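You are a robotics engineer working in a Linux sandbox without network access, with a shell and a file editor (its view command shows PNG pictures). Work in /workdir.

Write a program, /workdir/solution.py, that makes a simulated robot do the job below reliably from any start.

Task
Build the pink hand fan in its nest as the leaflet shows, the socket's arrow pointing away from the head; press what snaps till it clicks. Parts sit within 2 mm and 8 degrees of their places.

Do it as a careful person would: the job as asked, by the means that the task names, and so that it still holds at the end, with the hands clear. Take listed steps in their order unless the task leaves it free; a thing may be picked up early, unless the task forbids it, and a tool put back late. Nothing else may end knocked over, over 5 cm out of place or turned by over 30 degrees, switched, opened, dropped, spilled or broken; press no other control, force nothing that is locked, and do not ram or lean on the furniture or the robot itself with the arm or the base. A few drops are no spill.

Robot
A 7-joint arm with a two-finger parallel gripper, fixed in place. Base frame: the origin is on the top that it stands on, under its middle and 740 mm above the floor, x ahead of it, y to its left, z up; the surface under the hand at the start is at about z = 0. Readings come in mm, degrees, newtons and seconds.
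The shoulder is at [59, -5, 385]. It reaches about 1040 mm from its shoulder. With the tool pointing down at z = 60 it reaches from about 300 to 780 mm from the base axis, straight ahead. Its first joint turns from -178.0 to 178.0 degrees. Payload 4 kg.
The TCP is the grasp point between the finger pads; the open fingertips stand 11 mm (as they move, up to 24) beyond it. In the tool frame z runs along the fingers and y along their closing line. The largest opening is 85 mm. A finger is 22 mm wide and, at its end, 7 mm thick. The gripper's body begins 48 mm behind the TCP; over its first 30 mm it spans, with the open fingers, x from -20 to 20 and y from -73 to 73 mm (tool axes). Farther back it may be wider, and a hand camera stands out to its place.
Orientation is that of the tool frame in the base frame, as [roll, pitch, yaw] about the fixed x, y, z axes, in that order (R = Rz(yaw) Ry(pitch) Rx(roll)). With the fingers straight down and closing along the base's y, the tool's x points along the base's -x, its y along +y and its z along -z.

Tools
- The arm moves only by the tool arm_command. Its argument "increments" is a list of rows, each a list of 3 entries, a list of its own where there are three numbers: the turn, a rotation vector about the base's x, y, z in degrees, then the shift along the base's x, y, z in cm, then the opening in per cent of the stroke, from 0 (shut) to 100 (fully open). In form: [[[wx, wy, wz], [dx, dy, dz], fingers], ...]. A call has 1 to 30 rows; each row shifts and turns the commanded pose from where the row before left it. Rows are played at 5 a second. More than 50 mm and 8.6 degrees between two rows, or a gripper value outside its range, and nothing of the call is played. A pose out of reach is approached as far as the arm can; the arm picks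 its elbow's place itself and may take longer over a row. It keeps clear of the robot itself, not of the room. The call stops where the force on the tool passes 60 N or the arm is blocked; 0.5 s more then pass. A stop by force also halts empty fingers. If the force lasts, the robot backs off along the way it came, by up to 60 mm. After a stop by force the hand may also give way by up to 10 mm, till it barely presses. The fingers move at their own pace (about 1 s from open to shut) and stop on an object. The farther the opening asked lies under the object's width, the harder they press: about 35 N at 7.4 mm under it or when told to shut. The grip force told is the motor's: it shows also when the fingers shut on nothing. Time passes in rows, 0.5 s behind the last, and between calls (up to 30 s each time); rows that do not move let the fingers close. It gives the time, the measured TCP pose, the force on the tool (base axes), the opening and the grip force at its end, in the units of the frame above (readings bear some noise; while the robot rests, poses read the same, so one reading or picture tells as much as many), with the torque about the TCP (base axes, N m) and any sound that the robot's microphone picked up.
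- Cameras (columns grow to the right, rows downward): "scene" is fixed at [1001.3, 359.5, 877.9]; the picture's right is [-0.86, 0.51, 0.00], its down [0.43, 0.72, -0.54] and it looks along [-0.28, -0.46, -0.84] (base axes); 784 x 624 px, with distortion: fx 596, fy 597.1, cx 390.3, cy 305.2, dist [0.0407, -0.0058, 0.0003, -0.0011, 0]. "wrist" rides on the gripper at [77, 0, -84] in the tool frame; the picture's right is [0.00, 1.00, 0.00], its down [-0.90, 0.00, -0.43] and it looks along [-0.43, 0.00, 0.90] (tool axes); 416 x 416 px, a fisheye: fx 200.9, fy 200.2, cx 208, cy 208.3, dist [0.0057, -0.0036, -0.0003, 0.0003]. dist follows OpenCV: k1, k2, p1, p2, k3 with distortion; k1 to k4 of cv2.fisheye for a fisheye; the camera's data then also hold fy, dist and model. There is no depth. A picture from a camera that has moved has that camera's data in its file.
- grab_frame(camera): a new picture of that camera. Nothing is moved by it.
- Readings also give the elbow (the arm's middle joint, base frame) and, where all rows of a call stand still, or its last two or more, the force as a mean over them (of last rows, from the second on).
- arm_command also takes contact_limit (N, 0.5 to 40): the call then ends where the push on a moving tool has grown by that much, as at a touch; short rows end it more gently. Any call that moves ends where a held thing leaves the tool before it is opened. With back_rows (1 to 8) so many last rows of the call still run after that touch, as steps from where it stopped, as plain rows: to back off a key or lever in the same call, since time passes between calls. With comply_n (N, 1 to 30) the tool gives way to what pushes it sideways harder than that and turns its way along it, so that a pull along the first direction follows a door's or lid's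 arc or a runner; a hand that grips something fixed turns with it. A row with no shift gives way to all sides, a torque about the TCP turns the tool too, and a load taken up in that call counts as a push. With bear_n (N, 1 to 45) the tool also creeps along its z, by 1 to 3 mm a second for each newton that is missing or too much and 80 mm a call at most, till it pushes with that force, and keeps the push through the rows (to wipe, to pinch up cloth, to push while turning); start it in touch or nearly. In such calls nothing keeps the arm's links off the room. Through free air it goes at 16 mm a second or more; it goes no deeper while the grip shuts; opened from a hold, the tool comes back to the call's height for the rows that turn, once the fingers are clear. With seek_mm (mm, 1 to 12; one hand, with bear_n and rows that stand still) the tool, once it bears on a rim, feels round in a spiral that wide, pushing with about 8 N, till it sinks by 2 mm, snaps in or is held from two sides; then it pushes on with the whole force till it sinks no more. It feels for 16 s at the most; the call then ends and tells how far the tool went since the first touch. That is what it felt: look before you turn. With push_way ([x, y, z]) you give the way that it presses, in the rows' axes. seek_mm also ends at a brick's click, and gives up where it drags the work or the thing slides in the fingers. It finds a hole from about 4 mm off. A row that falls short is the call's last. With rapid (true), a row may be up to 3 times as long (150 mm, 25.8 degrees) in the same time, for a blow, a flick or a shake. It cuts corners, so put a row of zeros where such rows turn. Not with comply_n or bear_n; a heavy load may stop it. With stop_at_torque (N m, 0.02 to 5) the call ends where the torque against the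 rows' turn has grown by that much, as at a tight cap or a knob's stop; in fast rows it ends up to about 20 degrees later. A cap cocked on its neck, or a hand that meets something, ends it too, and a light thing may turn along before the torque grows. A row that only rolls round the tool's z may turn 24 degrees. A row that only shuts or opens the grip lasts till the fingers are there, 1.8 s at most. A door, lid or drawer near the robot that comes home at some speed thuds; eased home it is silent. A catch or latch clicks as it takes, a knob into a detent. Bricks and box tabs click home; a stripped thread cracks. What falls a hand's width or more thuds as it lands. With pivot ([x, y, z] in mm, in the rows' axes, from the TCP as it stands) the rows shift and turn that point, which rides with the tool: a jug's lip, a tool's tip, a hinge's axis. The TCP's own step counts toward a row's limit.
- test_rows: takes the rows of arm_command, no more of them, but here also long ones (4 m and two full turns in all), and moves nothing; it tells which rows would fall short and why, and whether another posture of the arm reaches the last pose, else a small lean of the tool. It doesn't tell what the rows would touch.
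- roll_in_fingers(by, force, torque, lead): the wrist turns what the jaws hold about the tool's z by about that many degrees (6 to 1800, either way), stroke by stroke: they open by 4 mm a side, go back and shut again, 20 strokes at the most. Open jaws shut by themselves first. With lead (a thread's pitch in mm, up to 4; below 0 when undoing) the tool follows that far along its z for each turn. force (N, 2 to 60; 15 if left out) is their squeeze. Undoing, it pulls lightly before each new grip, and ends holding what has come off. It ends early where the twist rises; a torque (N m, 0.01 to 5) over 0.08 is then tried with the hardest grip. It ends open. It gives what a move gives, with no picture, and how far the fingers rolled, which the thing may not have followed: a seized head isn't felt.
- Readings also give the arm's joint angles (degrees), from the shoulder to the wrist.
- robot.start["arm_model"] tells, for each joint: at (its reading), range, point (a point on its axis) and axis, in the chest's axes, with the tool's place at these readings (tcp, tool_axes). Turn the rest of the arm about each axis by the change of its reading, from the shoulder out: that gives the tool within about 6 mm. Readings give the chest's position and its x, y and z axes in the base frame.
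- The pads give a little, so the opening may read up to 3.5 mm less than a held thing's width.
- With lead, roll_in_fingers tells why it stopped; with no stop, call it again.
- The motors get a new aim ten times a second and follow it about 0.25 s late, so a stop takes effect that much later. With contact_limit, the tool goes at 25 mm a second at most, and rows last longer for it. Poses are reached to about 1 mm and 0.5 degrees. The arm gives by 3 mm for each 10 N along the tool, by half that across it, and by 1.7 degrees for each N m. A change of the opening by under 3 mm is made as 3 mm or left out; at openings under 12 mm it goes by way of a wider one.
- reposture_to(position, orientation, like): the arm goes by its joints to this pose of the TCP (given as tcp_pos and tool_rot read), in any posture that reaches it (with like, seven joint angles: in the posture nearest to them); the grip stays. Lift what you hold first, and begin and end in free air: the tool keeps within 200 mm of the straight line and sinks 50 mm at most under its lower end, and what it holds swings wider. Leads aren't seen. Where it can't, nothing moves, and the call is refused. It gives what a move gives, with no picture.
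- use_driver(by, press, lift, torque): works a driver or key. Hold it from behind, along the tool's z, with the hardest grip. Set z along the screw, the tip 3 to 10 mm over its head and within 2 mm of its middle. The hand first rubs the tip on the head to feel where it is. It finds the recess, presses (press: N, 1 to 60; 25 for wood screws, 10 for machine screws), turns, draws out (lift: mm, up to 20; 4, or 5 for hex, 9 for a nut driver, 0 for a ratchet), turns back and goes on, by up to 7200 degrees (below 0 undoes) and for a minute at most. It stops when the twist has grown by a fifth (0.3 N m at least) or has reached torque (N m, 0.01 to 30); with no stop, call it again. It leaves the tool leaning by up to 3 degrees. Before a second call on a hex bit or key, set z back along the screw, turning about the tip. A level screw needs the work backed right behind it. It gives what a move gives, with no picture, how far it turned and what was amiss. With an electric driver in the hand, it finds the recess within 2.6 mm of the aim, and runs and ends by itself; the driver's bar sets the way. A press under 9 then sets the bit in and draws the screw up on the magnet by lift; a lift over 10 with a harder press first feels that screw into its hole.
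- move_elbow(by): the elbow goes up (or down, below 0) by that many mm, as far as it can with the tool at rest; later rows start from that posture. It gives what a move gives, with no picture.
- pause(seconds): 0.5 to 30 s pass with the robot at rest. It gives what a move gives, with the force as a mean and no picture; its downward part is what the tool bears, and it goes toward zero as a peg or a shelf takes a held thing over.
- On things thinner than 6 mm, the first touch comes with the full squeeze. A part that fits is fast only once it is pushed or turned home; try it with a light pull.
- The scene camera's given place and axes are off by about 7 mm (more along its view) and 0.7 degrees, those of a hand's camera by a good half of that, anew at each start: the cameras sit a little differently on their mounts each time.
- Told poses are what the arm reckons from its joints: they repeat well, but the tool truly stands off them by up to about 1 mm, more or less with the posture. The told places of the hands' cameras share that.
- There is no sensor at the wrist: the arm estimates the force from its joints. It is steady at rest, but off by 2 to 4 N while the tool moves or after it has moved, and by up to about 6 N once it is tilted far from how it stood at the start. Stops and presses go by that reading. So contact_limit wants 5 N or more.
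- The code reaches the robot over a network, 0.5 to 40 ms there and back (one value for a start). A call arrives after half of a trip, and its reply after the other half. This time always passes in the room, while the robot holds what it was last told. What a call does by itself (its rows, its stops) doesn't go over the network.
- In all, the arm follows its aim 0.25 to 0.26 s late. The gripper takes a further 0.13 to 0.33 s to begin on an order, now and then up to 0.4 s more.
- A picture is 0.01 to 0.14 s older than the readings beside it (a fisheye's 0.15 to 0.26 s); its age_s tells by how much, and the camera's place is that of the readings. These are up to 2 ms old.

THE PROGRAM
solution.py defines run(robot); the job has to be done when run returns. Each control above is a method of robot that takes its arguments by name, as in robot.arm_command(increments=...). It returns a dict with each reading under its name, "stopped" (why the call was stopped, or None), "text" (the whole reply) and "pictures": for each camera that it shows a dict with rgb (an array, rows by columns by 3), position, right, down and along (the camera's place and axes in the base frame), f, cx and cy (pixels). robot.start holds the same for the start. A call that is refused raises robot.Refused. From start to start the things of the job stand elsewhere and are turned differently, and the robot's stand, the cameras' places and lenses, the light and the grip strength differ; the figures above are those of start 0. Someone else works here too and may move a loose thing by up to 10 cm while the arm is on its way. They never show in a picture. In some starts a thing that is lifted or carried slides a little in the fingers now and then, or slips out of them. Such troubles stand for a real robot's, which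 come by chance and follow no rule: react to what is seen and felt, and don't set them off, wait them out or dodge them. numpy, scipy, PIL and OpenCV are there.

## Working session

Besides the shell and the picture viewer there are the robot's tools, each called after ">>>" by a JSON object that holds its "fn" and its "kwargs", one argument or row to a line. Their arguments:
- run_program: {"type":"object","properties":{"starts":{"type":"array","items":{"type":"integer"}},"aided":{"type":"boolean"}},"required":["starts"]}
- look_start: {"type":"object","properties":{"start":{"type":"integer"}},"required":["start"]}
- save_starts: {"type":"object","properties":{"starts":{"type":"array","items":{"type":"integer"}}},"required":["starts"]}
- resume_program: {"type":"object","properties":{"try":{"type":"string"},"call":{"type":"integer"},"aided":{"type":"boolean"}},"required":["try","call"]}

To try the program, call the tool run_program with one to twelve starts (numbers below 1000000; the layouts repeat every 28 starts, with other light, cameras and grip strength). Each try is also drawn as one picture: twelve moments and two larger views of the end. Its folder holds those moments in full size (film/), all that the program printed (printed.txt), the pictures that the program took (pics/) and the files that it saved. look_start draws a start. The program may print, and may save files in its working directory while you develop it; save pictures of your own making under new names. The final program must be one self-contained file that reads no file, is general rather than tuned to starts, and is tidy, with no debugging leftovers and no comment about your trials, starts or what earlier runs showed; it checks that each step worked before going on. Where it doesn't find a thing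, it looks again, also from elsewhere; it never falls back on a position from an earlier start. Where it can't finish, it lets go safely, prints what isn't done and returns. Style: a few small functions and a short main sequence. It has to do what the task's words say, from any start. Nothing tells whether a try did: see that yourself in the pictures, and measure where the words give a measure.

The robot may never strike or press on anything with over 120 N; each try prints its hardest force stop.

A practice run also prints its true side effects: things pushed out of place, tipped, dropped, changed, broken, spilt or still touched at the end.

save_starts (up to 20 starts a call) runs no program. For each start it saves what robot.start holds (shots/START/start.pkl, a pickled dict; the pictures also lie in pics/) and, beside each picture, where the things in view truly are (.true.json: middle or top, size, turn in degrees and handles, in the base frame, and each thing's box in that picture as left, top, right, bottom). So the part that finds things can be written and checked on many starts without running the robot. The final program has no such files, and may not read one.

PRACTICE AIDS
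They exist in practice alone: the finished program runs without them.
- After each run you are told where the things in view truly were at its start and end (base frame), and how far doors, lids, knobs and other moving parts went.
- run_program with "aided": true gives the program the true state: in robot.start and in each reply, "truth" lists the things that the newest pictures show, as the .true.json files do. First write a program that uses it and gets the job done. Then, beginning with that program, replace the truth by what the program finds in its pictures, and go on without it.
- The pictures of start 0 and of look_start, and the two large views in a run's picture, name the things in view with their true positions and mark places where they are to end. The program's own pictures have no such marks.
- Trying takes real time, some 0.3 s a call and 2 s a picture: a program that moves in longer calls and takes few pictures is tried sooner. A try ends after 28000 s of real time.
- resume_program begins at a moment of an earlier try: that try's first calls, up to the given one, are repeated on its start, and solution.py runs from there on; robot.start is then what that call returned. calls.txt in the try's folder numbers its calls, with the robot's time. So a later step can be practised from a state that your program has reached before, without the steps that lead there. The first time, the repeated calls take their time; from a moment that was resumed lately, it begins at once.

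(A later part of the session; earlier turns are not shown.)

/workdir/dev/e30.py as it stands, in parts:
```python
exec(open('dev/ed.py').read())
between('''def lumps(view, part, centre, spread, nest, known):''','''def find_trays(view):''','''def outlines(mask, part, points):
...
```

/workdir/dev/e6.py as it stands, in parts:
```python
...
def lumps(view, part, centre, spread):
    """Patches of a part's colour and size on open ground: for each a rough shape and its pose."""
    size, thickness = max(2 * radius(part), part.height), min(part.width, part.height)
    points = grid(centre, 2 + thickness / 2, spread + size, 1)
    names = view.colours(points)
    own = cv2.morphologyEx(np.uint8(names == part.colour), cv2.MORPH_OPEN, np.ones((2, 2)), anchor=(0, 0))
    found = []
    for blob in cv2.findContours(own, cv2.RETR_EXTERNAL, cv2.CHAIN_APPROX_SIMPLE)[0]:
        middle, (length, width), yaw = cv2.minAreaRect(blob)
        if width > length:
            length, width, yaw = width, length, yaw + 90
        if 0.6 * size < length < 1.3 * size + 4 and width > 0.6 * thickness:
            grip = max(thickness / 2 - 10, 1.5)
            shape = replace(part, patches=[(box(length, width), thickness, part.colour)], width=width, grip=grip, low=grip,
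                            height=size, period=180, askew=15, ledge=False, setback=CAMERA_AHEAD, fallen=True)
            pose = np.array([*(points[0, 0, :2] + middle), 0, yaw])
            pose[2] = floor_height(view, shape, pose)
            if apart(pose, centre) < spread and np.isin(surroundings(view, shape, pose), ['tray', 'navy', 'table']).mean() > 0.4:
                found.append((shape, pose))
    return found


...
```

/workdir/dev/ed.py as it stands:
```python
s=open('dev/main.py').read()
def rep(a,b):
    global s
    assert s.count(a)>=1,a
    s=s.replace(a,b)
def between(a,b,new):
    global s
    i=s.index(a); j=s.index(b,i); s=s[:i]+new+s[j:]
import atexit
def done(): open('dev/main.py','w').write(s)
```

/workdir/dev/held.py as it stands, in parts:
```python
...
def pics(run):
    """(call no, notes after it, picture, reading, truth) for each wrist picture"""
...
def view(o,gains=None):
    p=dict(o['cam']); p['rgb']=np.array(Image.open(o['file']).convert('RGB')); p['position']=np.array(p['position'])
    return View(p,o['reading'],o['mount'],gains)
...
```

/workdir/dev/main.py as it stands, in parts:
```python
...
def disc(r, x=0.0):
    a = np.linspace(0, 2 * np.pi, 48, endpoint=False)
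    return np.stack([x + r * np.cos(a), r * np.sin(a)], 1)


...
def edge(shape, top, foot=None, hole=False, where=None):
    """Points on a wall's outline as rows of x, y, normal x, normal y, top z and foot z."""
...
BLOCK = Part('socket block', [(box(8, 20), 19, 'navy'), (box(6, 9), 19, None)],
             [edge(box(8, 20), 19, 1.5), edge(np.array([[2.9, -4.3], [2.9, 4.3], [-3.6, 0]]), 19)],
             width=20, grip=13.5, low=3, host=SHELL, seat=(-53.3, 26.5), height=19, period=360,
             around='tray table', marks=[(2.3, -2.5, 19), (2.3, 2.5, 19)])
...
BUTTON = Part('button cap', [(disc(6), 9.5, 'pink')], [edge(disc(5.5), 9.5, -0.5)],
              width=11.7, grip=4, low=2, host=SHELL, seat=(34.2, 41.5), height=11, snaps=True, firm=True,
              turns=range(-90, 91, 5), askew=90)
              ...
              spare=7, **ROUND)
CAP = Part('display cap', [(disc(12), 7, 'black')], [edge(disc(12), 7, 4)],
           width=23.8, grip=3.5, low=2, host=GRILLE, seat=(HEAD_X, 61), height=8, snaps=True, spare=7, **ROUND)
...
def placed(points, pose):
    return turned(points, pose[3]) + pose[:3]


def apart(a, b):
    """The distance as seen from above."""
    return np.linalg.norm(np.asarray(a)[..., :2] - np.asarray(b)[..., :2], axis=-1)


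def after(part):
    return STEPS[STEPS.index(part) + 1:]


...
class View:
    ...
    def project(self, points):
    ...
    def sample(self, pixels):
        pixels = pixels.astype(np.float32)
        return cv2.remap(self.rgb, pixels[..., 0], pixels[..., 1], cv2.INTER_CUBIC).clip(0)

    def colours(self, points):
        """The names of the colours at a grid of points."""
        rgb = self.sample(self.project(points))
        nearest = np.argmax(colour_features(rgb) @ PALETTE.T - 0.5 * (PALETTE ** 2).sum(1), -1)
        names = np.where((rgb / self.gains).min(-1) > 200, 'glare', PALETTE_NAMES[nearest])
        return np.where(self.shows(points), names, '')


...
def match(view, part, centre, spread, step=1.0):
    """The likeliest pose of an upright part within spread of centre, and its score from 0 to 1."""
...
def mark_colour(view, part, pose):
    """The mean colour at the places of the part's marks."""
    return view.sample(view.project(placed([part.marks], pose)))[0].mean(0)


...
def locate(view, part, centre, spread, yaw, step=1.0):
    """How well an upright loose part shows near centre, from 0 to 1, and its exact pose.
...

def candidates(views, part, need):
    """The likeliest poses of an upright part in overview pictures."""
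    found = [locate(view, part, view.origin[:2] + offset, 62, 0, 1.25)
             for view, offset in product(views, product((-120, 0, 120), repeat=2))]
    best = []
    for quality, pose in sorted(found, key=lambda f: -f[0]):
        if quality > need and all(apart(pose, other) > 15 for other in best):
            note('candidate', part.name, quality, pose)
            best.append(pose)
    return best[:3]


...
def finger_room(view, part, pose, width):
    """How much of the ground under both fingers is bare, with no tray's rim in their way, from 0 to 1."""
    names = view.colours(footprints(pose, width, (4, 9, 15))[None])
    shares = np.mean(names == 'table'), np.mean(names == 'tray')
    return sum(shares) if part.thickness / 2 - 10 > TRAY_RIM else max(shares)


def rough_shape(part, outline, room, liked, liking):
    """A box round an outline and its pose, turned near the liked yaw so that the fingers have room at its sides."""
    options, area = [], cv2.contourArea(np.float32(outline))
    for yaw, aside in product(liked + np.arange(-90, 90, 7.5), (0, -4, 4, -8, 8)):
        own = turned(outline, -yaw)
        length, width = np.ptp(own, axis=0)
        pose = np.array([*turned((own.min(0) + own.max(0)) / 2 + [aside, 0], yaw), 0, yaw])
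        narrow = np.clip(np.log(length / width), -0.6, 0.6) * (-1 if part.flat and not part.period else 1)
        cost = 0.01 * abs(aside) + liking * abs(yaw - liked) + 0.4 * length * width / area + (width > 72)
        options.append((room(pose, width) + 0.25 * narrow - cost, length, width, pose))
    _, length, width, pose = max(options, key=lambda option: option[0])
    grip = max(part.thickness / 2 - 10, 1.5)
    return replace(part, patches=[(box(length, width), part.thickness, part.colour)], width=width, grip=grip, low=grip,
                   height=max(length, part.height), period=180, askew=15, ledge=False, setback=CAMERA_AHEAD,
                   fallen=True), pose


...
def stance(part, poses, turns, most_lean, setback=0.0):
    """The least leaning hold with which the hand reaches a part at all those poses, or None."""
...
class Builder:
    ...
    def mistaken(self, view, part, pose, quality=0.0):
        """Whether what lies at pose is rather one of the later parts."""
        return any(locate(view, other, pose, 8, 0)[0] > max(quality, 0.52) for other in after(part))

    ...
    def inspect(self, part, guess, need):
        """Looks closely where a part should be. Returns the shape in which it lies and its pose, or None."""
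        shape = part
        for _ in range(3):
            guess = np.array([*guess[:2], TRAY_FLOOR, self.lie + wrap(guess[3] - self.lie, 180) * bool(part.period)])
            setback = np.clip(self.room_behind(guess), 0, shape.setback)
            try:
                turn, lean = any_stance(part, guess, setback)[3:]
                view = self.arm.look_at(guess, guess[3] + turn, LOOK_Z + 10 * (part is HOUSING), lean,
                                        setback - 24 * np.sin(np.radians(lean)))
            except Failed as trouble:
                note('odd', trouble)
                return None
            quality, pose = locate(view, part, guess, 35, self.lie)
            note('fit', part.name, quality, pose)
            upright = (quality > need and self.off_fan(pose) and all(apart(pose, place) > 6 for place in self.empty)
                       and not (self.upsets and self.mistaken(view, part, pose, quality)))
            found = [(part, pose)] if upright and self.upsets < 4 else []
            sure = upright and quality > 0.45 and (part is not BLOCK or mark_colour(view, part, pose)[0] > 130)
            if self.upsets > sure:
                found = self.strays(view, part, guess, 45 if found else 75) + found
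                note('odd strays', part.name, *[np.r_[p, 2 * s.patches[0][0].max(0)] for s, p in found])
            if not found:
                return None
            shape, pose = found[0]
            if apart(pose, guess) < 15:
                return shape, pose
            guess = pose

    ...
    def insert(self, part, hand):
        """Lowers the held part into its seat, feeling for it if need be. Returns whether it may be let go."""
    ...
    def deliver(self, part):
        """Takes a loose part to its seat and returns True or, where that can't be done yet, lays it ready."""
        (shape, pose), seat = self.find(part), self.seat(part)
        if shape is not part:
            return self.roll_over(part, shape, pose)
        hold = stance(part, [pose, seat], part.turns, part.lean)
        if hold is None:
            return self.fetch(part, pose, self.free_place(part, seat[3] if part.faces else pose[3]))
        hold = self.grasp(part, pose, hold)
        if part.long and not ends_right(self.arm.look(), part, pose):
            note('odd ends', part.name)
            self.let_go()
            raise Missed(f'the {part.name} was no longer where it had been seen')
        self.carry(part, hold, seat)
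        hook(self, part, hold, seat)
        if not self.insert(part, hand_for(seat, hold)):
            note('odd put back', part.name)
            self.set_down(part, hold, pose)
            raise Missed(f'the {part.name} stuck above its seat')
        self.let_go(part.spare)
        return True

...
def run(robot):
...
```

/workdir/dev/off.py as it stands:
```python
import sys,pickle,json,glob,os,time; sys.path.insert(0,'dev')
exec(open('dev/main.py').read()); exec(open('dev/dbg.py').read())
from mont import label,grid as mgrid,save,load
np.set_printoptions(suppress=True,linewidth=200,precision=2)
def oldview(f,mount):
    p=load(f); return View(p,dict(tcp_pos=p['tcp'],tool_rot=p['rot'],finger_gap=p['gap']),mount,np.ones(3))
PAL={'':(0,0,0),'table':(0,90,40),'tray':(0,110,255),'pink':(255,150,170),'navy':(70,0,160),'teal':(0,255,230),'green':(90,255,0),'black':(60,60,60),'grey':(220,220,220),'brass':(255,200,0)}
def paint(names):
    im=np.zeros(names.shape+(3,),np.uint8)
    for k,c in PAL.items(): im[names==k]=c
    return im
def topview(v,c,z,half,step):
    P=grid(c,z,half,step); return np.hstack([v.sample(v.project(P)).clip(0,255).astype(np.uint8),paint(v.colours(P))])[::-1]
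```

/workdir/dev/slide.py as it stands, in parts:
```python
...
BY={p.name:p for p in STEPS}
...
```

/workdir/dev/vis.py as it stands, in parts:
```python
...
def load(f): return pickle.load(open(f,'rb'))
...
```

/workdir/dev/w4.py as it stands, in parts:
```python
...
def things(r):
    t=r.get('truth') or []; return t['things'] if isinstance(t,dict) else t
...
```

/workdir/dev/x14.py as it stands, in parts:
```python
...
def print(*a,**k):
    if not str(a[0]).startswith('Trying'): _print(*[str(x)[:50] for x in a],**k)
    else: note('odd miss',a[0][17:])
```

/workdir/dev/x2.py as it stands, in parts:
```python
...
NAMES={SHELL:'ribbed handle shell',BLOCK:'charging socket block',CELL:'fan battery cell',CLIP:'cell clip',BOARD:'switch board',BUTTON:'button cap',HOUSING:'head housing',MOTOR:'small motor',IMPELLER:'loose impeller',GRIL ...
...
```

```bash
cd /workdir; sed -n 1,40p dev/held.py | cut -c1-240; cat > dev/t12.py <<'EOF'
exec(open('dev/ds.py').read())
from multiprocessing import Pool
def one(run):
    P=pics(run); g=view(P[0]).gains
    V=[view(o,g) for o in P[5:8]]; T={}
    for o in P[5:8]: T.update(things(o))
    if NAMES[CAP] not in T: return None
    t=np.array(T[NAMES[CAP]]['centre']); out=[]
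    for a in ('black','black grey'):
        CAP.patches=[(disc(12),7,a)]
        f=[locate(v,CAP,v.origin[:2]+off,62,0,1.25) for v,off in product(V,product((-120,0,120),repeat=2))]
        out+=[max([q for q,p in f if q>0 and apart(p,t)<8]+[0]),max([q for q,p in f if q>0 and apart(p,t)>=15]+[0])]
    return run[5:],np.round(out,2)
runs=[r for r in sorted(glob.glob('runs/04*')+glob.glob('runs/05[0127]*')) if os.path.exists(r+'/log.pkl')]
with Pool(8) as p: R=[r for r in p.map(one,runs) if r]
Q=np.array([r[1] for r in R]); print(len(Q)); print(np.round(np.percentile(Q,[0,5,50,90,100],axis=0),2).T)
print([r for r in R if r[1][2]-r[1][3]<0.2])
EOF
nproc; time python3 dev/t12.py
```

```text
exec(open('dev/off.py').read())
from PIL import Image
def pics(run):
    """(call no, notes after it, picture, reading, truth) for each wrist picture"""
    L=load(f'{run}/log.pkl'); out=[]; last=None; mount=np.zeros(6)
    files=sorted(glob.glob(f'{run}/pics/*_wrist.png')); files=[f for f in files if not f.endswith('000_wrist.png')]; k=0
    for l in L:
        if l[0]=='note':
            if l[2][0]=='calibrated': mount=l[2][2]
            if out and out[-1]['n']==l[1]: out[-1]['notes'].append(l[2])
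        elif l[0]=='grab_frame':
            if l[2]['camera']!='wrist': continue
            f=files[k]; k+=1; j=json.load(open(f[:-4]+'.json'))
            out.append(dict(n=l[1],notes=[],file=f,cam=j,reading=last,truth=l[3].get('truth')))
        else: last=l[3]
    for o in out: o['mount']=mount
    return out
def view(o,gains=None):
    p=dict(o['cam']); p['rgb']=np.array(Image.open(o['file']).convert('RGB')); p['position']=np.array(p['position'])
    return View(p,o['reading'],o['mount'],gains)
def tagged(P,tag): return [o for o in P if any(n[0]==tag for n in o['notes'])]
if __name__=='__main__':
    P=pics(sys.argv[1]); print(P[0]['cam'].keys(),len(P))
    ims=[]
    for o in tagged(P,'held'):
        im=np.array(Image.open(o['file']).convert('RGB'))[150:370,108:308]
        ims.append(label(cv2.resize(im,None,fx=1.7,fy=1.7,interpolation=cv2.INTER_CUBIC),o['notes'][0][1]))
    save('v/a.png',mgrid(ims,5))
2
90
[[0.53 0.55 0.67 0.72 0.76]
 [0.24 0.26 0.34 0.39 0.46]
 [0.67 0.72 0.8  0.86 0.87]
 [0.24 0.29 0.37 0.42 0.56]]
[('040_start61', array([0.65, 0.28, 0.76, 0.56]))]
real	0m44.263s
user	1m20.185s
sys	0m1.123s
```

```bash
cd /workdir; cat > dev/t11.py <<'EOF'
exec(open('dev/ds.py').read())
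import pickle
rows=pickle.load(open('dev/fits.pkl','rb'))
rs=[r for r in rows if r[0]=='display cap' and r[5]==0]
CAP.patches=[(disc(12),7,'black grey')]
seen=set()
for r in rs:
    if (r[1],r[4]) in seen: continue
    seen.add((r[1],r[4]))
    P=pics('runs/'+r[1]); g=view(P[0]).gains
    o=[o for o in P if o['n']==r[2]][0]; v=view(o,g); t=things(o)[NAMES[CAP]]; c=np.array(t['centre'])
    s,p=match(v,CAP,c,35); q,p=locate(v,CAP,c,35,0)
    ring=np.c_[disc(15)+c[:2],np.zeros(48)][None]; rgb=v.sample(v.project(ring))[0]; n=v.colours(ring)[0]
    inn=np.c_[disc(10)+c[:2],np.full(48,7)][None]; 
    print(r,round(float(s),2),round(q/s,2),'shadow',np.round(np.median(rgb[n=='black'],0)) if (n=='black').any() else '',(n=='black').sum(),'table',np.round(np.median(rgb[n=='table'],0)) if (n=='table').any() else '','cap',np.round(np.median(v.sample(v.project(inn))[0],0)))
EOF
python3 dev/t11.py
```

```text
('display cap', '044_start11', 381, 0.37, 180, 0) 0.94 0.6 shadow  0 table [52. 70. 64.] cap [28. 31. 31.]
('display cap', '044_start11', 401, 0.68, 0, 0) 0.95 0.76 shadow  0 table [47. 65. 59.] cap [42. 44. 45.]
('display cap', '049_start0', 226, 0.0, 0, 0) 0.91 1.0 shadow [46. 55. 69.] 6 table  cap [38. 41. 48.]
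('display cap', '049_start16', 299, 0.67, 180, 0) 0.92 0.74 shadow  0 table [56. 76. 70.] cap [28. 30. 32.]
('display cap', '049_start16', 343, 0.58, 0, 0) 0.96 0.56 shadow [52. 62. 58.] 1 table [45. 61. 56.] cap [39. 40. 40.]
('display cap', '049_start2', 325, 0.39, 0, 0) 0.97 0.72 shadow [50. 61. 61.] 7 table [58. 74. 70.] cap [41. 43. 45.]
('display cap', '049_start21', 273, 0.38, 147, 0) 0.54 0.74 shadow [72. 81. 80.] 3 table [56. 75. 70.] cap [45. 48. 49.]
('display cap', '049_start21', 285, 0.41, 180, 0) 0.94 0.54 shadow  0 table [49. 67. 62.] cap [105. 109. 109.]
('display cap', '049_start21', 297, 0.7, 0, 0) 0.95 0.82 shadow  0 table [49. 66. 61.] cap [42. 45. 45.]
('display cap', '057_start146', 285, 0.46, 0, 0) 0.81 0.64 shadow [51. 61. 57.] 9 table [55. 70. 67.] cap [37. 38. 39.]
('display cap', '057_start149', 288, 0.57, 180, 0) 0.74 0.72 shadow [60. 71. 69.] 2 table [57. 74. 69.] cap [33. 36. 37.]
('display cap', '057_start149', 336, 0.65, 0, 0) 0.94 0.72 shadow  0 table [53. 72. 66.] cap [45. 47. 48.]
('display cap', '057_start150', 311, 0.42, 0, 0) 0.8 0.62 shadow [25. 31. 29.] 9 table [39. 51. 47.] cap [32. 34. 36.]
('display cap', '057_start152', 399, 0.33, 10, 0) 0.64 0.64 shadow [77. 84. 83.] 3 table [56. 74. 68.] cap [50. 53. 54.]
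('display cap', '057_start152', 411, 0.52, 0, 0) 0.94 0.68 shadow  0 table [40. 57. 51.] cap [37. 40. 39.]
('display cap', '057_start155', 440, 0.52, 180, 0) 0.93 0.66 shadow [38. 47. 47.] 3 table [57. 73. 69.] cap [24. 26. 29.]
('display cap', '057_start155', 484, 0.59, 0, 0) 0.94 0.72 shadow  0 table [49. 67. 62.] cap [39. 42. 42.]
('display cap', '057_start157', 348, 0.43, 0, 0) 0.84 0.58 shadow [33. 41. 45.] 6 table [41. 57. 53.] cap [37. 35. 39.]
('display cap', '057_start157', 472, 0.38, 180, 0) 0.93 0.52 shadow  0 table [57. 79. 71.] cap [42. 46. 47.]
```

```bash
cd /workdir; cat > dev/t13.py <<'EOF'
exec(open('dev/ds.py').read())
import pickle
rows=pickle.load(open('dev/fits.pkl','rb'))
rs=[r for r in rows if r[0]=='button cap' and r[3]>0.3]
last=None; out=[]
for r in rs:
    if r[1]!=last: P=pics('runs/'+r[1]); g=view(P[0]).gains; last=r[1]
    o=[o for o in P if o['n']==r[2]][0]; v=view(o,g); p=[n for n in o['notes'] if n[0]=='fit'][0][3]
    rad=np.array([0,2,4,4.5,6.5,7,7.5])
    G=v.sample(v.project(placed([np.c_[disc(x),np.full(48,10.5)] for x in rad],p)))[...,0]
    top=np.median(G[:3]); G=G/top
    out.append((r[4],r[3],r[5],r[1][:3]+'.'+r[1][9:],round(float(top)),np.round([G[:3].min(),G[3].min(),G[4].max(),G[5].max(),G[6].max()],2).tolist()))
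up=[o for o in out if o[0]<12]
print(len(up)); print(np.round(np.percentile([o[5] for o in up],[0,5,50,95,100],axis=0),2).T)
for o in sorted(out):
    if o[0]>=12 or o[1]<0.75: print(o)
EOF
python3 dev/t13.py
```

```text
82
[[0.66 0.73 0.86 0.9  0.95]
 [0.48 0.62 0.75 0.8  0.85]
 [0.44 0.55 0.77 0.88 0.98]
 [0.33 0.52 0.74 0.86 0.96]
 [0.25 0.48 0.71 0.83 0.93]]
(0, 0.5, 0, '057.152', 203, [0.7900000214576721, 0.6899999976158142, 0.550000011920929, 0.5199999809265137, 0.5])
(0, 0.51, 0, '057.155', 190, [0.699999988079071, 0.5799999833106995, 0.550000011920929, 0.5199999809265137, 0.44999998807907104])
(0, 0.57, 0, '057.155', 199, [0.7799999713897705, 0.6399999856948853, 0.4399999976158142, 0.33000001311302185, 0.25])
(0, 0.6, 0, '057.146', 245, [0.7400000095367432, 0.6399999856948853, 0.5799999833106995, 0.5199999809265137, 0.44999998807907104])
(0, 0.63, 0, '057.155', 225, [0.7900000214576721, 0.699999988079071, 0.5899999737739563, 0.5199999809265137, 0.47999998927116394])
(0, 0.66, 0, '044.2', 226, [0.7300000190734863, 0.6299999952316284, 0.5699999928474426, 0.5199999809265137, 0.4699999988079071])
(0, 0.66, 4, '040.60', 232, [0.6600000262260437, 0.47999998927116394, 0.800000011920929, 0.7699999809265137, 0.7300000190734863])
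(0, 0.68, 4, '050.73', 216, [0.7599999904632568, 0.6299999952316284, 0.6899999976158142, 0.6499999761581421, 0.6299999952316284])
(0, 0.72, 0, '044.11', 227, [0.7200000286102295, 0.5799999833106995, 0.5400000214576721, 0.5099999904632568, 0.47999998927116394])
(0, 0.73, 0, '044.2', 248, [0.7699999809265137, 0.6100000143051147, 0.550000011920929, 0.5299999713897705, 0.5199999809265137])
(90, 0.39, 4, '044.32', 225, [0.28999999165534973, 0.28999999165534973, 0.8500000238418579, 0.800000011920929, 0.7400000095367432])
(90, 0.47, 0, '044.32', 256, [0.3499999940395355, 0.27000001072883606, 0.800000011920929, 0.7599999904632568, 0.699999988079071])
(90, 0.49, 4, '044.32', 219, [0.5199999809265137, 0.4000000059604645, 0.949999988079071, 0.9200000166893005, 0.8600000143051147])
(90, 0.55, 0, '057.152', 180, [0.8600000143051147, 0.800000011920929, 0.8500000238418579, 0.7699999809265137, 0.6800000071525574])
(90, 0.55, 4, '044.32', 208, [0.25999999046325684, 0.23000000417232513, 1.059999942779541, 1.0399999618530273, 1.0199999809265137])
(90, 0.56, 0, '057.148', 194, [0.9800000190734863, 0.9100000262260437, 1.0099999904632568, 1.0, 0.9800000190734863])
(90, 0.56, 0, '057.155', 210, [0.6700000166893005, 0.5600000023841858, 0.9100000262260437, 0.8799999952316284, 0.8299999833106995])
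(90, 0.57, 0, '044.2', 222, [0.8299999833106995, 0.6800000071525574, 0.8799999952316284, 0.8399999737739563, 0.7699999809265137])
(90, 0.58, 0, '057.148', 191, [0.9399999976158142, 0.8700000047683716, 1.0299999713897705, 0.9900000095367432, 0.949999988079071])
(90, 0.58, 0, '057.155', 210, [0.699999988079071, 0.5899999737739563, 0.7400000095367432, 0.6899999976158142, 0.6299999952316284])
(90, 0.64, 0, '044.2', 244, [0.8399999737739563, 0.7799999713897705, 0.8600000143051147, 0.800000011920929, 0.75])
(90, 0.67, 0, '044.2', 231, [0.8299999833106995, 0.7900000214576721, 0.8899999856948853, 0.8399999737739563, 0.800000011920929])
(90, 0.67, 0, '057.152', 196, [0.8399999737739563, 0.75, 0.8700000047683716, 0.8299999833106995, 0.7799999713897705])
(92, 0.65, 0, '057.152', 191, [0.8700000047683716, 0.8199999928474426, 0.8799999952316284, 0.8399999737739563, 0.7900000214576721])
(98, 0.67, 4, '044.2', 213, [0.8100000023841858, 0.6399999856948853, 0.949999988079071, 0.9100000262260437, 0.8500000238418579])
(98, 0.69, 4, '044.2', 213, [0.8100000023841858, 0.6499999761581421, 0.9599999785423279, 0.8899999856948853, 0.8100000023841858])
(98, 0.72, 4, '044.2', 241, [0.6700000166893005, 0.5, 0.9900000095367432, 0.9399999976158142, 0.8700000047683716])
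(98, 0.73, 4, '044.2', 233, [0.8199999928474426, 0.6499999761581421, 0.9800000190734863, 0.9200000166893005, 0.8399999737739563])
(98, 0.76, 4, '044.2', 240, [0.6899999976158142, 0.5400000214576721, 0.9800000190734863, 0.949999988079071, 0.8999999761581421])
(118, 0.5, 0, '057.144', 216, [0.4399999976158142, 0.30000001192092896, 0.949999988079071, 0.9399999976158142, 0.9100000262260437])
(125, 0.66, 0, '057.152', 161, [0.7400000095367432, 0.6100000143051147, 0.8799999952316284, 0.8500000238418579, 0.8299999833106995])
(180, 0.69, 0, '044.2', 163, [0.6299999952316284, 0.5400000214576721, 1.399999976158142, 1.409999966621399, 1.3600000143051147])
```

```bash
cd /workdir; cat > dev/t14.py <<'EOF'
exec(open('dev/ds.py').read())
import pickle
CAP.patches=[(disc(12),7,'black grey')]
rows=pickle.load(open('dev/fits.pkl','rb'))
rs=[r for r in rows if r[4]>=12 and r[0]!='battery cell']
last=None; out=[]
for r in rs:
    if r[1]!=last: P=pics('runs/'+r[1]); g=view(P[0]).gains; last=r[1]
    part=BY[r[0]]
    o=[o for o in P if o['n']==r[2]][0]; v=view(o,g); p=np.array(things(o)[NAMES[part]]['centre'])
    q=[(round(float(locate(v,other,p,8,0)[0]),2),other.name) for other in after(part)]
    if max(q)[0]>0.45: print(r,max(q))
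EOF
python3 dev/t14.py
```

```text
('cell clip', '044_start2', 206, 0.78, 90, 0) (0.49, 'display cap')
('button cap', '057_start144', 195, 0.5, 118, 0) (0.55, 'motor')
('button cap', '057_start148', 172, 0.56, 90, 0) (0.55, 'motor')
('button cap', '057_start148', 180, 0.58, 90, 0) (0.5, 'motor')
('button cap', '057_start155', 188, 0.58, 90, 0) (0.47, 'motor')
```

```bash
cd /workdir; cp dev/main.py dev/main_v9.py; cat > dev/e31.py <<'EOF'
exec(open('dev/ed.py').read())
rep("[(disc(12), 7, 'black')], [edge(disc(12), 7, 4)]","[(disc(12), 7, 'black grey')], [edge(disc(12), 7, 4)]")
rep("max(quality, 0.52)","max(quality, 0.6)")
rep('''def candidates(views''','''def surely_upright(view, part, pose, quality):
    """A closer check for a part that fell, as the block and the button have much the same outline on every side."""
    if part is BUTTON and quality < 0.77:
        rings = placed([np.insert(disc(r), 2, 10.5, 1) for r in (2, 6.5)], pose)
        middle, round_it = view.sample(view.project(rings))[..., 0]
        return round_it.max() < 0.7 * np.median(middle)
    return quality > 0.45 and (part is not BLOCK or mark_colour(view, part, pose)[0] > 130)


def candidates(views''')
rep('''def rough_shape(''','''def with_room(view, part, pose):
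    """The part, with only those turns of the hand that leave the fingers most room."""
    rooms = {turn: finger_room(view, part, pose + [0, 0, 0, turn], part.width) for turn in part.turns}
    return replace(part, turns=[turn for turn in rooms if rooms[turn] > max(rooms.values()) - 0.2])


def rough_shape(''')
rep('''            found = [(part, pose)] if upright and self.upsets < 4 else []
            sure = upright and quality > 0.45 and (part is not BLOCK or mark_colour(view, part, pose)[0] > 130)
            if self.upsets > sure:
''','''            found = []
            if upright and self.upsets < 4:
                found = [(with_room(view, part, pose) if self.upsets else part, pose)]
            if self.upsets > (upright and surely_upright(view, part, pose, quality)):
''')
rep("        if shape is not part:\n","        if shape.fallen:\n")
rep("stance(part, [pose, seat], part.turns, part.lean)","stance(part, [pose, seat], shape.turns, part.lean)")
done()
EOF
python3 dev/e31.py; (cat dev/main.py dev/dbg.py dev/x14.py; echo "_SEED=1; _SHARE=0.6; _RANGE=(5,55); _PARTS=[CELL,BUTTON,MOTOR,GRILLE,CAP,RING]") > solution.py; python3 -c "import solution"; cat dev/summ.py
```

```text
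import sys,pickle,glob,re,numpy as np
sys.path.insert(0,'dev')
for d in sorted(glob.glob(f'runs/{sys.argv[1]}*')):
    try: L=open(d+'/log.txt').read().split('\n')
    except Exception as e: print(d,'no log'); continue
    out=[]
    for l in L:
        w=l.split()
        if len(w)<2: continue
        nums=[float(x) for x in re.findall(r'-?\d+\.\d+',l)]
        k=w[1]; show=False
        if k in('STOP','REACH','lost','odd'): show=True
        if k=='HEARD' and 'snap' not in l: show=True
        if k=='fit' and nums[0]<.56: show=True
        if k=='match' and nums[0]<.55: show=True
        if k=='touch' and nums[2]>2.3: show=True
        if k=='push' and (nums[2]>1.4 or 'False' in l): show=True
        if k=='check' and (max(abs(nums[0])-(2 if 'block' in l else 0),abs(nums[1]))>1.6 or nums[-1]<.5): show=True
        if k=='grasp' and abs(nums[2])>(3 if 'ring' in l else 1.6): show=True
        if k=='pressed' and abs(nums[0])>1.0: show=True
        if k=='calibrated' and nums[-1]<.93: show=True
        if show: out.append(l.strip())
    n=sum(' grasp ' in l for l in L); print('==',d,'grasps',n,L[-2],open(d+'/printed.txt').read().strip()[:70]); print('\n'.join('   '+o for o in out[:int(sys.argv[2]) if len(sys.argv)>2 else 14]))
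```

>>> {"fn": "run_program", "kwargs": {
  "starts": [144,148,150,157,147,151,153,154],
  "aided": true
}}

```text
start 144: the program ran to its end; ended at 1012 s after 534 calls; force stops 0; side effects: none; picture: runs/058_start144/film.png
truly, at the start (base frame, mm): ribbed handle shell middle [703.0, -137.0, 11.0], turned -173.0 degrees; charging socket block middle [812.0, -123.0, 14.0], turned -173.0 degrees; fan battery cell middle [463.0, -392.0, 9.0], turned 160.0 degrees; switch board middle [667.0, -210.0, 10.0], turned -173.0 degrees; head housing middle [228.0, -192.0, 31.0], turned -156.0 degrees; small motor middle [135.0, -216.0, 19.0], turned -156.0 degrees; front grille middle [291.0, -306.0, 8.0], turned -156.0 degrees; cell clip middle [736.0, -201.0, 11.0], turned -173.0 degrees; button cap middle [806.0, -192.0, 10.0], turned -173.0 degrees; loose impeller middle [173.0, -270.0, 12.0], turned -156.0 degrees; display cap middle [263.0, -247.0, 8.0], turned -156.0 degrees; front ring middle [210.0, -345.0, 9.0], turned -156.0 degrees; handle cover middle [744.0, -266.0, 13.0], turned -173.0 degrees; handle parts tray middle [736.0, -198.0, 7.0], turned -173.0 degrees
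truly, at the end (base frame, mm): ribbed handle shell middle [513.0, -235.0, 32.0], turned -180.0 degrees; head housing middle [426.0, -235.0, 35.0], turned 178.0 degrees; front grille middle [417.0, -235.0, 62.0], turned 0.0 degrees; button cap middle [479.0, -236.0, 47.0], turned 175.0 degrees; loose impeller middle [417.0, -235.0, 49.0], turned -157.0 degrees; display cap middle [417.0, -235.0, 65.0], turned 32.0 degrees; front ring middle [417.0, -235.0, 63.0], turned 146.0 degrees; handle cover middle [513.0, -235.0, 42.0], turned -180.0 degrees; handle parts tray middle [736.0, -198.0, 7.0], turned -173.0 degrees; hand fan leaflet middle [452.0, -531.0, 133.0], turned 179.0 degrees; head parts tray middle [224.0, -264.0, 7.0], turned -156.0 degrees
The fan is built.

start 148: the program ran to its end; ended at 798 s after 350 calls; force stops 0; side effects: none; picture: runs/058_start148/film.png
truly, at the start (base frame, mm): ribbed handle shell middle [682.0, -317.0, 11.0], turned 89.0 degrees; charging socket block middle [680.0, -427.0, 14.0], turned 89.0 degrees; fan battery cell middle [533.0, -40.0, 9.0], turned 78.0 degrees; switch board middle [614.0, -271.0, 10.0], turned 89.0 degrees; head housing middle [747.0, 159.0, 31.0], turned 96.0 degrees; small motor middle [752.0, 255.0, 19.0], turned 96.0 degrees; front grille middle [619.0, 133.0, 8.0], turned 96.0 degrees; cell clip middle [613.0, -341.0, 11.0], turned 89.0 degrees; button cap middle [612.0, -411.0, 10.0], turned 89.0 degrees; loose impeller middle [689.0, 235.0, 12.0], turned 96.0 degrees; display cap middle [683.0, 142.0, 8.0], turned 96.0 degrees; front ring middle [607.0, 222.0, 9.0], turned 96.0 degrees; handle cover middle [548.0, -340.0, 13.0], turned 89.0 degrees; hand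 fan leaflet middle [375.0, -55.0, 133.0], turned 88.0 degrees; boxed wrist strap middle [334.0, 246.0, 14.0], turned 90.0 degrees; head parts tray middle [679.0, 185.0, 7.0], turned 96.0 degrees
truly, at the end (base frame, mm): ribbed handle shell middle [666.0, -113.0, 32.0], turned 90.0 degrees; charging socket block middle [665.0, -167.0, 37.0], turned 90.0 degrees; fan battery cell middle [666.0, -127.0, 36.0], turned 89.0 degrees; switch board middle [665.0, -78.0, 40.0], turned 90.0 degrees; head housing middle [747.0, 159.0, 31.0], turned 96.0 degrees; small motor middle [752.0, 255.0, 19.0], turned 96.0 degrees; front grille middle [619.0, 133.0, 8.0], turned 96.0 degrees; cell clip middle [666.0, -127.0, 40.0], turned 90.0 degrees; button cap middle [652.0, -111.0, 42.0], turned -4.0 degrees; loose impeller middle [689.0, 235.0, 12.0], turned 96.0 degrees; display cap middle [683.0, 142.0, 8.0], turned 96.0 degrees; front ring middle [607.0, 222.0, 9.0], turned 96.0 degrees; handle cover middle [548.0, -340.0, 13.0], turned 89.0 degrees; handle parts tray middle [616.0, -341.0, 7.0], turned 89.0 degrees; hand fan leaflet middle [375.0, -55.0, 133.0], turned 88.0 degrees; head parts tray middle [679.0, 185.0, 7.0], turned 96.0 degrees
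Not done, as the button cap would not go home. Sti

start 150: the program ran to its end; ended at 712 s after 393 calls; force stops 0; side effects: none; picture: runs/058_start150/film.png
truly, at the start (base frame, mm): ribbed handle shell middle [633.0, -228.0, 11.0], turned 89.0 degrees; charging socket block middle [631.0, -338.0, 14.0], turned 89.0 degrees; fan battery cell middle [465.0, -28.0, 9.0], turned 83.0 degrees; switch board middle [566.0, -182.0, 10.0], turned 89.0 degrees; head housing middle [684.0, 220.0, 31.0], turned 76.0 degrees; small motor middle [721.0, 308.0, 19.0], turned 76.0 degrees; front grille middle [555.0, 239.0, 8.0], turned 76.0 degrees; cell clip middle [564.0, -252.0, 11.0], turned 89.0 degrees; button cap middle [563.0, -322.0, 10.0], turned 89.0 degrees; loose impeller middle [655.0, 311.0, 12.0], turned 76.0 degrees; display cap middle [618.0, 226.0, 8.0], turned 76.0 degrees; front ring middle [573.0, 327.0, 9.0], turned 76.0 degrees; handle cover middle [499.0, -250.0, 13.0], turned 89.0 degrees; hand fan leaflet middle [304.0, 24.0, 133.0], turned 84.0 degrees; head parts tray middle [629.0, 267.0, 7.0], turned 76.0 degrees; handle parts tray middle [567.0, -252.0, 7.0], turned 89.0 degrees
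truly, at the end (base frame, mm): ribbed handle shell middle [615.0, -12.0, 32.0], turned 90.0 degrees; head housing middle [615.0, 74.0, 35.0], turned 90.0 degrees; front grille middle [615.0, 83.0, 62.0], turned -86.0 degrees; button cap middle [615.0, 23.0, 47.0], turned 88.0 degrees; loose impeller middle [615.0, 84.0, 49.0], turned 90.0 degrees; display cap middle [615.0, 83.0, 65.0], turned -107.0 degrees; front ring middle [615.0, 83.0, 63.0], turned 76.0 degrees; handle cover middle [615.0, -12.0, 42.0], turned 90.0 degrees; handle parts tray middle [567.0, -252.0, 7.0], turned 89.0 degrees; hand fan leaflet middle [304.0, 24.0, 133.0], turned 84.0 degrees; head parts tray middle [630.0, 269.0, 7.0], turned 77.0 degrees
The fan is built.

start 157: the program ran to its end; ended at 944 s after 499 calls; force stops 0; side effects: none; picture: runs/058_start157/film.png
truly, at the start (base frame, mm): ribbed handle shell middle [722.0, -367.0, 11.0], turned 88.0 degrees; charging socket block middle [718.0, -477.0, 14.0], turned 88.0 degrees; fan battery cell middle [578.0, -142.0, 9.0], turned 69.0 degrees; switch board middle [656.0, -319.0, 10.0], turned 88.0 degrees; head housing middle [762.0, 103.0, 31.0], turned 98.0 degrees; small motor middle [763.0, 198.0, 19.0], turned 98.0 degrees; front grille middle [635.0, 71.0, 8.0], turned 98.0 degrees; cell clip middle [653.0, -389.0, 11.0], turned 88.0 degrees; button cap middle [650.0, -459.0, 10.0], turned 88.0 degrees; loose impeller middle [700.0, 176.0, 12.0], turned 98.0 degrees; display cap middle [699.0, 83.0, 8.0], turned 98.0 degrees; front ring middle [619.0, 160.0, 9.0], turned 98.0 degrees; handle cover middle [588.0, -386.0, 13.0], turned 88.0 degrees; boxed wrist strap middle [384.0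, 196.0, 14.0], turned 90.0 degrees; boxed wrist strap middle [386.0, 247.0, 14.0], turned 89.0 degrees; head parts tray middle [693.0, 125.0, 7.0], turned 98.0 degrees
truly, at the end (base frame, mm): ribbed handle shell middle [715.0, -163.0, 32.0], turned 90.0 degrees; head housing middle [715.0, -77.0, 35.0], turned 89.0 degrees; front grille middle [715.0, -67.0, 62.0], turned -168.0 degrees; button cap middle [715.0, -129.0, 47.0], turned 95.0 degrees; loose impeller middle [715.0, -67.0, 49.0], turned 83.0 degrees; display cap middle [715.0, -67.0, 65.0], turned -124.0 degrees; front ring middle [715.0, -67.0, 63.0], turned -88.0 degrees; handle cover middle [715.0, -163.0, 42.0], turned 90.0 degrees; handle parts tray middle [656.0, -389.0, 7.0], turned 88.0 degrees; hand fan leaflet middle [386.0, -88.0, 133.0], turned 87.0 degrees; head parts tray middle [693.0, 125.0, 7.0], turned 98.0 degrees
The fan is built.

start 147: the program ran to its end; ended at 195 s after 97 calls; force stops 0; side effects: none; picture: runs/058_start147/film.png
truly, at the start (base frame, mm): ribbed handle shell middle [684.0, -226.0, 11.0], turned 87.0 degrees; charging socket block middle [678.0, -335.0, 14.0], turned 87.0 degrees; fan battery cell middle [530.0, 88.0, 9.0], turned 58.0 degrees; switch board middle [618.0, -177.0, 10.0], turned 87.0 degrees; head housing middle [651.0, 249.0, 31.0], turned 85.0 degrees; small motor middle [675.0, 341.0, 19.0], turned 85.0 degrees; front grille middle [520.0, 248.0, 8.0], turned 85.0 degrees; cell clip middle [615.0, -247.0, 11.0], turned 87.0 degrees; button cap middle [611.0, -317.0, 10.0], turned 87.0 degrees; loose impeller middle [609.0, 335.0, 12.0], turned 85.0 degrees; display cap middle [585.0, 244.0,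 8.0], turned 85.0 degrees; front ring middle [526.0, 338.0, 9.0], turned 85.0 degrees; handle cover middle [550.0, -243.0, 13.0], turned 87.0 degrees; handle parts tray middle [618.0, -247.0, 7.0], turned 87.0 degrees; hand fan leaflet middle [355.0, -91.0, 133.0], turned 96.0 degrees
truly, at the end (base frame, mm): ribbed handle shell middle [665.0, -13.0, 32.0], turned 90.0 degrees; charging socket block middle [665.0, -66.0, 37.0], turned 90.0 degrees; fan battery cell middle [451.0, 27.0, 9.0], turned 90.0 degrees; switch board middle [618.0, -177.0, 10.0], turned 87.0 degrees; head housing middle [651.0, 249.0, 31.0], turned 85.0 degrees; small motor middle [675.0, 341.0, 19.0], turned 85.0 degrees; front grille middle [520.0, 248.0, 8.0], turned 85.0 degrees; cell clip middle [615.0, -247.0, 11.0], turned 87.0 degrees; button cap middle [611.0, -317.0, 10.0], turned 87.0 degrees; loose impeller middle [609.0, 335.0, 12.0], turned 85.0 degrees; display cap middle [585.0, 244.0, 8.0], turned 85.0 degrees; front ring middle [526.0, 338.0, 9.0], turned 85.0 degrees; handle cover middle [550.0, -243.0, 13.0], turned 87.0 degrees; handle parts tray middle [617.0, -247.0, 7.0], turned 87.0 degrees; hand fan leaflet middle [355.0, -91.0, 133.0], turned 96.0 degrees
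Not done, as the battery cell was not found. Still

start 151: the program ran to its end; ended at 1096 s after 522 calls; force stops 0; side effects: none; picture: runs/058_start151/film.png
truly, at the start (base frame, mm): ribbed handle shell middle [718.0, -268.0, 11.0], turned 90.0 degrees; charging socket block middle [719.0, -378.0, 14.0], turned 90.0 degrees; fan battery cell middle [559.0, 22.0, 9.0], turned 114.0 degrees; switch board middle [650.0, -224.0, 10.0], turned 90.0 degrees; head housing middle [765.0, 208.0, 31.0], turned 112.0 degrees; small motor middle [743.0, 302.0, 19.0], turned 112.0 degrees; front grille middle [649.0, 148.0, 8.0], turned 112.0 degrees; cell clip middle [651.0, -294.0, 11.0], turned 90.0 degrees; button cap middle [651.0, -364.0, 10.0], turned 90.0 degrees; loose impeller middle [687.0, 265.0, 12.0], turned 112.0 degrees; display cap middle [708.0, 174.0, 8.0], turned 112.0 degrees; front ring middle [612.0, 230.0, 9.0], turned 112.0 degrees; handle cover middle [586.0, -294.0, 13.0], turned 90.0 degrees; hand fan leaflet middle [407.0, 41.0, 133.0], turned 88.0 degrees; boxed wrist strap middle [384.0, 296.0, 14.0], turned 90.0 degrees; boxed wrist strap middle [386.0, 347.0, 14.0], turned 89.0 degrees
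truly, at the end (base frame, mm): ribbed handle shell middle [715.0, -63.0, 32.0], turned 90.0 degrees; charging socket block middle [715.0, -117.0, 37.0], turned 90.0 degrees; fan battery cell middle [715.0, -77.0, 36.0], turned 90.0 degrees; switch board middle [715.0, -29.0, 40.0], turned 90.0 degrees; head housing middle [715.0, 23.0, 35.0], turned 90.0 degrees; front grille middle [716.0, 33.0, 62.0], turned 126.0 degrees; cell clip middle [715.0, -77.0, 40.0], turned 89.0 degrees; button cap middle [715.0, -29.0, 47.0], turned 91.0 degrees; loose impeller middle [715.0, 33.0, 49.0], turned 90.0 degrees; display cap middle [732.0, 92.0, 4.0], turned -30.0 degrees; front ring middle [637.0, 229.0, 9.0], turned 114.0 degrees; handle cover middle [586.0, -294.0, 13.0], turned 90.0 degrees; handle parts tray middle [654.0, -294.0, 7.0], turned 90.0 degrees; hand fan leaflet middle [378.0, 42.0, 133.0], turned 82.0 degrees; head parts tray middle [718.0, 216.0, 7.0], turned 114.0 degrees
Not done, as the display cap was not found. Still

start 153: the program ran to its end; ended at 771 s after 409 calls; force stops 0; side effects: none; picture: runs/058_start153/film.png
truly, at the start (base frame, mm): ribbed handle shell middle [704.0, -220.0, 11.0], turned 92.0 degrees; charging socket block middle [708.0, -330.0, 14.0], turned 92.0 degrees; fan battery cell middle [562.0, -43.0, 12.0], turned 90.0 degrees; switch board middle [635.0, -177.0, 10.0], turned 92.0 degrees; head housing middle [706.0, 249.0, 31.0], turned 72.0 degrees; small motor middle [749.0, 334.0, 19.0], turned 72.0 degrees; front grille middle [578.0, 278.0, 8.0], turned 72.0 degrees; cell clip middle [637.0, -247.0, 11.0], turned 92.0 degrees; button cap middle [640.0, -317.0, 10.0], turned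 92.0 degrees; loose impeller middle [683.0, 342.0, 12.0], turned 72.0 degrees; display cap middle [640.0, 259.0, 8.0], turned 72.0 degrees; front ring middle [603.0, 364.0, 9.0], turned 72.0 degrees; handle cover middle [572.0, -250.0, 13.0], turned 92.0 degrees; handle parts tray middle [640.0, -247.0, 7.0], turned 92.0 degrees; hand fan leaflet middle [383.0, 15.0, 133.0], turned 89.0 degrees
truly, at the end (base frame, mm): ribbed handle shell middle [665.0, -13.0, 32.0], turned 90.0 degrees; head housing middle [665.0, 73.0, 35.0], turned 89.0 degrees; front grille middle [666.0, 83.0, 62.0], turned 90.0 degrees; button cap middle [665.0, 21.0, 47.0], turned 90.0 degrees; loose impeller middle [665.0, 83.0, 49.0], turned 89.0 degrees; display cap middle [666.0, 83.0, 65.0], turned -88.0 degrees; front ring middle [665.0, 83.0, 63.0], turned 153.0 degrees; handle cover middle [665.0, -13.0, 42.0], turned 90.0 degrees; hand fan leaflet middle [383.0, 15.0, 133.0], turned 89.0 degrees; handle parts tray middle [640.0, -247.0, 7.0], turned 92.0 degrees; head parts tray middle [646.0, 304.0, 7.0], turned 70.0 degrees
The fan is built.

start 154: the program ran to its end; ended at 956 s after 522 calls; force stops 0; side effects: none; picture: runs/058_start154/film.png
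truly, at the start (base frame, mm): ribbed handle shell middle [732.0, -326.0, 11.0], turned 90.0 degrees; charging socket block middle [731.0, -436.0, 14.0], turned 90.0 degrees; fan battery cell middle [612.0, -139.0, 12.0], turned 90.0 degrees; switch board middle [664.0, -280.0, 10.0], turned 90.0 degrees; head housing middle [763.0, 157.0, 31.0], turned 76.0 degrees; small motor middle [801.0, 245.0, 19.0], turned 76.0 degrees; front grille middle [634.0, 177.0, 8.0], turned 76.0 degrees; cell clip middle [664.0, -350.0, 11.0], turned 90.0 degrees; button cap middle [663.0, -420.0, 10.0], turned 90.0 degrees; loose impeller middle [735.0, 249.0, 12.0], turned 76.0 degrees; display cap middle [698.0, 163.0, 8.0], turned 76.0 degrees; front ring middle [654.0, 265.0, 9.0], turned 76.0 degrees; handle cover middle [599.0, -350.0, 13.0], turned 90.0 degrees; boxed wrist strap middle [384.0, 246.0, 14.0], turned 90.0 degrees; boxed wrist strap middle [386.0, 297.0, 14.0], turned 89.0 degrees; boxed wrist strap middle [386.0, 349.0, 14.0], turned 88.0 degrees
truly, at the end (base frame, mm): ribbed handle shell middle [715.0, -113.0, 32.0], turned 90.0 degrees; head housing middle [715.0, -26.0, 35.0], turned 90.0 degrees; front grille middle [715.0, -17.0, 62.0], turned 76.0 degrees; button cap middle [715.0, -79.0, 47.0], turned 86.0 degrees; loose impeller middle [715.0, -16.0, 49.0], turned 83.0 degrees; display cap middle [715.0, -17.0, 65.0], turned 121.0 degrees; front ring middle [715.0, -17.0, 63.0], turned 9.0 degrees; handle cover middle [715.0, -113.0, 42.0], turned 90.0 degrees; handle parts tray middle [667.0, -350.0, 7.0], turned 90.0 degrees; hand fan leaflet middle [394.0, -175.0, 133.0], turned 84.0 degrees; head parts tray middle [709.0, 205.0, 7.0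], turned 76.0 degrees
The fan is built.
```

```bash
cd /workdir; for a in "147 battery" "148 button" "151 display"; do set -- $a; echo == $1; sed -n "/odd dropped $2/,\$p" runs/058_start$1/log.txt | grep -v -E 'odd strays [a-z ]*$' | cut -c1-150 | head -60; done
```

```text
== 147
  72 odd dropped battery cell 5.83
  72 odd miss x.
  76 odd nest battery cell 23
  76 odd truth battery cell [42.00 214.0 9.00 102.0]
  78 fit battery cell 0.00 None
cpu 34
== 148
 162 odd dropped button cap 8.46
 162 odd miss x.
 166 odd nest button cap 41 [2.32 9.04]
 166 odd lies [2.44 8.80 35.00 57.76] [15.80 11.57] 39.50
 166 odd truth button cap [4.00 13.00 43.00 118.0]
 168 free place [51.84 104.1 0.00] 56.00 44.16
 171 grasp button cap [1.46 0.31 9.88] 0.00 [0.90 0.60 4.00]
 171 odd grasp button cap [1.46 0.31 9.88] 0.00
 172 odd miss the button cap could not be gripped.
 176 odd nest button cap 44 [0.81 13.62]
 176 odd lies [0.53 13.13 38.00 165.0] [15.97 11.07] 39.50
 176 odd truth button cap [4.00 14.00 42.00 90.00]
 179 grasp button cap [2.49 -0.29 7.88] 0.00 [0.90 0.80 1.10]
 179 odd grasp button cap [2.49 -0.29 7.88] 0.00
 180 odd miss the button cap could not be gripped.
 185 odd nest button cap 44 [0.67 9.50]
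 185 odd lies [0.98 8.95 38.00 180.0] [15.01 14.01] 39.50
 185 odd truth button cap [3.00 13.00 42.00 90.00]
 188 grasp button cap [1.21 -0.24 8.10] 0.00 [1.70 0.90 0.80]
 188 odd grasp button cap [1.21 -0.24 8.10] 0.00
 189 odd miss the button cap could not be gripped.
 193 odd nest button cap 44 [-0.61 9.77]
 193 odd lies [-1.01 9.45 38.00 180.0] [17.01 13.01] 39.50
 193 odd truth button cap [3.00 13.00 42.00 90.00]
 196 grasp button cap [1.81 0.16 7.98] 0.00 [0.90 1.20 4.10]
 196 odd grasp button cap [1.81 0.16 7.98] 0.00
 197 odd miss the button cap could not be gripped.
 201 odd nest button cap 47 [2.30 9.86]
 201 odd lies [2.99 8.95 41.00 180.0] [13.02 14.01] 39.50
 201 odd truth button cap [3.00 13.00 42.00 90.00]
 204 grasp button cap [0.91 0.46 8.00] 0.00 [0.60 1.60 3.30]
 204 odd grasp button cap [0.91 0.46 8.00] 0.00
 205 odd miss the button cap could not be gripped.
 209 odd nest button cap 44 [1.37 9.40]
 209 odd lies [2.49 9.45 38.00 180.0] [12.02 13.01] 39.50
 209 odd truth button cap [3.00 13.00 41.00 91.00]
 212 grasp button cap [1.41 0.96 7.78] 0.00 [0.00 1.30 4.20]
 212 odd grasp button cap [1.41 0.96 7.78] 0.00
 213 odd miss the button cap could not be gripped.
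 217 odd nest button cap 44 [1.21 9.77]
 217 odd lies [0.49 9.45 38.00 180.0] [14.01 13.01] 39.50
 217 odd truth button cap [3.00 13.00 42.00 90.00]
 220 grasp button cap [1.71 0.76 7.88] 0.00 [0.10 1.40 3.90]
 220 odd grasp button cap [1.71 0.76 7.88] 0.00
 221 odd miss the button cap could not be gripped.
 225 odd nest button cap 44 [0.73 9.54]
 225 odd lies [0.49 9.45 38.00 180.0] [16.01 13.01] 39.50
 225 odd truth button cap [3.00 13.00 42.00 91.00]
 228 grasp button cap [1.61 0.96 7.98] 0.00 [-0.50 1.20 4.60]
 228 odd grasp button cap [1.61 0.96 7.98] 0.00
 229 odd miss the button cap could not be gripped.
 233 odd nest button cap 38 [0.03 9.59]
 233 odd lies [-1.52 9.45 32.00 180.0] [18.00 13.01] 39.50
 233 odd truth button cap [3.00 13.00 42.00 90.00]
 236 grasp button cap [1.71 -0.83 7.88] 0.00 [0.80 1.90 3.50]
 236 odd grasp button cap [1.71 -0.83 7.88] 0.00
 237 odd miss the button cap could not be gripped.
 241 odd nest button cap 47 [1.58 9.50]
 241 odd lies [-0.01 8.95 41.00 180.0] [17.01 14.01] 39.50
 241 odd truth button cap [3.00 13.00 42.00 91.00]
== 151
 435 odd dropped display cap 47.79
 435 odd miss x.
 439 odd nest display cap 11
 439 odd truth display cap [155.0 -16.00 4.00 0.00]
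 441 fit display cap 0.25 [732.5 91.62 0.00 89.84]
 453 candidate display cap 0.39 [614.8 -104.8 0.00 0.00]
 453 candidate display cap 0.35 [731.6 94.95 0.00 0.00]
 455 fit display cap 0.17 [617.6 -77.70 0.00 89.84]
 457 fit display cap 0.33 [731.1 90.58 0.00 89.84]
 457 odd strays display cap [730.1 97.44 0.00 89.84 35.06 31.00] [682.0 79.37 0.00 112.3 13.87 21.92]
 459 free place [63.69 114.2 0.00] 66.00 52.43
 462 grasp display cap [-0.94 0.46 12.50] 0.00 [-2.90 -1.40 3.10]
 462 odd grasp display cap [-0.94 0.46 12.50] 0.00
 463 odd miss the display cap could not be gripped.
 467 odd nest display cap 8
 467 odd truth display cap [155.0 -16.00 4.00 0.00]
 469 fit display cap 0.15 [730.3 97.47 0.00 269.8]
 469 odd strays display cap [730.7 94.92 0.00 269.8 31.07 37.00] [777.8 117.5 0.00 292.3 5.65 23.77] [676.6 75.79 0.00 292.3 9.58 21.11]
 472 grasp display cap [0.12 2.18 13.43] 0.00 [-2.70 0.10 3.30]
 472 odd grasp display cap [0.12 2.18 13.43] 0.00
 473 odd miss the display cap could not be gripped.
 477 odd nest display cap 5
 477 odd truth display cap [155.0 -16.00 4.00 0.00]
 479 fit display cap 0.20 [735.6 96.45 0.00 269.8]
 479 odd strays display cap [777.8 112.5 0.00 292.3 9.58 21.16]
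 481 fit display cap 0.00 [742.8 98.49 0.00 0.00]
 493 candidate display cap 0.46 [615.3 -106.0 0.00 0.00]
 493 candidate display cap 0.29 [731.8 91.94 0.00 0.00]
 493 candidate display cap 0.28 [494.9 -173.5 0.00 0.00]
 495 fit display cap 0.18 [607.2 -108.6 0.00 269.8]
 497 fit display cap 0.10 [731.8 91.12 0.00 269.8]
 497 odd strays display cap [785.2 117.0 0.00 292.3 6.80 26.38]
 499 fit display cap 0.00 [752.2 81.99 0.00 0.00]
 499 odd strays display cap [831.0 142.2 4.00 292.3 6.09 30.08]
 501 fit display cap 0.00 [861.0 177.2 0.00 0.00]
 503 fit display cap 0.16 [471.1 -167.3 0.00 269.8]
 503 odd strays display cap [483.4 -159.0 0.00 179.8 7.01 17.00]
 505 fit display cap 0.19 [459.9 -168.4 0.00 269.8]
 505 odd strays display cap [465.0 -162.1 0.00 329.8 12.61 22.74]
 507 fit display cap 0.15 [439.7 -168.7 0.00 269.8]
 509 fit display cap 0.29 [607.0 -106.3 0.00 269.8]
 516 candidate display cap 0.36 [614.9 -107.3 0.00 0.00]
 516 candidate display cap 0.32 [681.7 -133.7 0.00 0.00]
 519 fit display cap 0.23 [606.4 -78.95 0.00 269.8]
 521 fit display cap 0.18 [680.7 -136.4 0.00 269.8]
cpu 61
```

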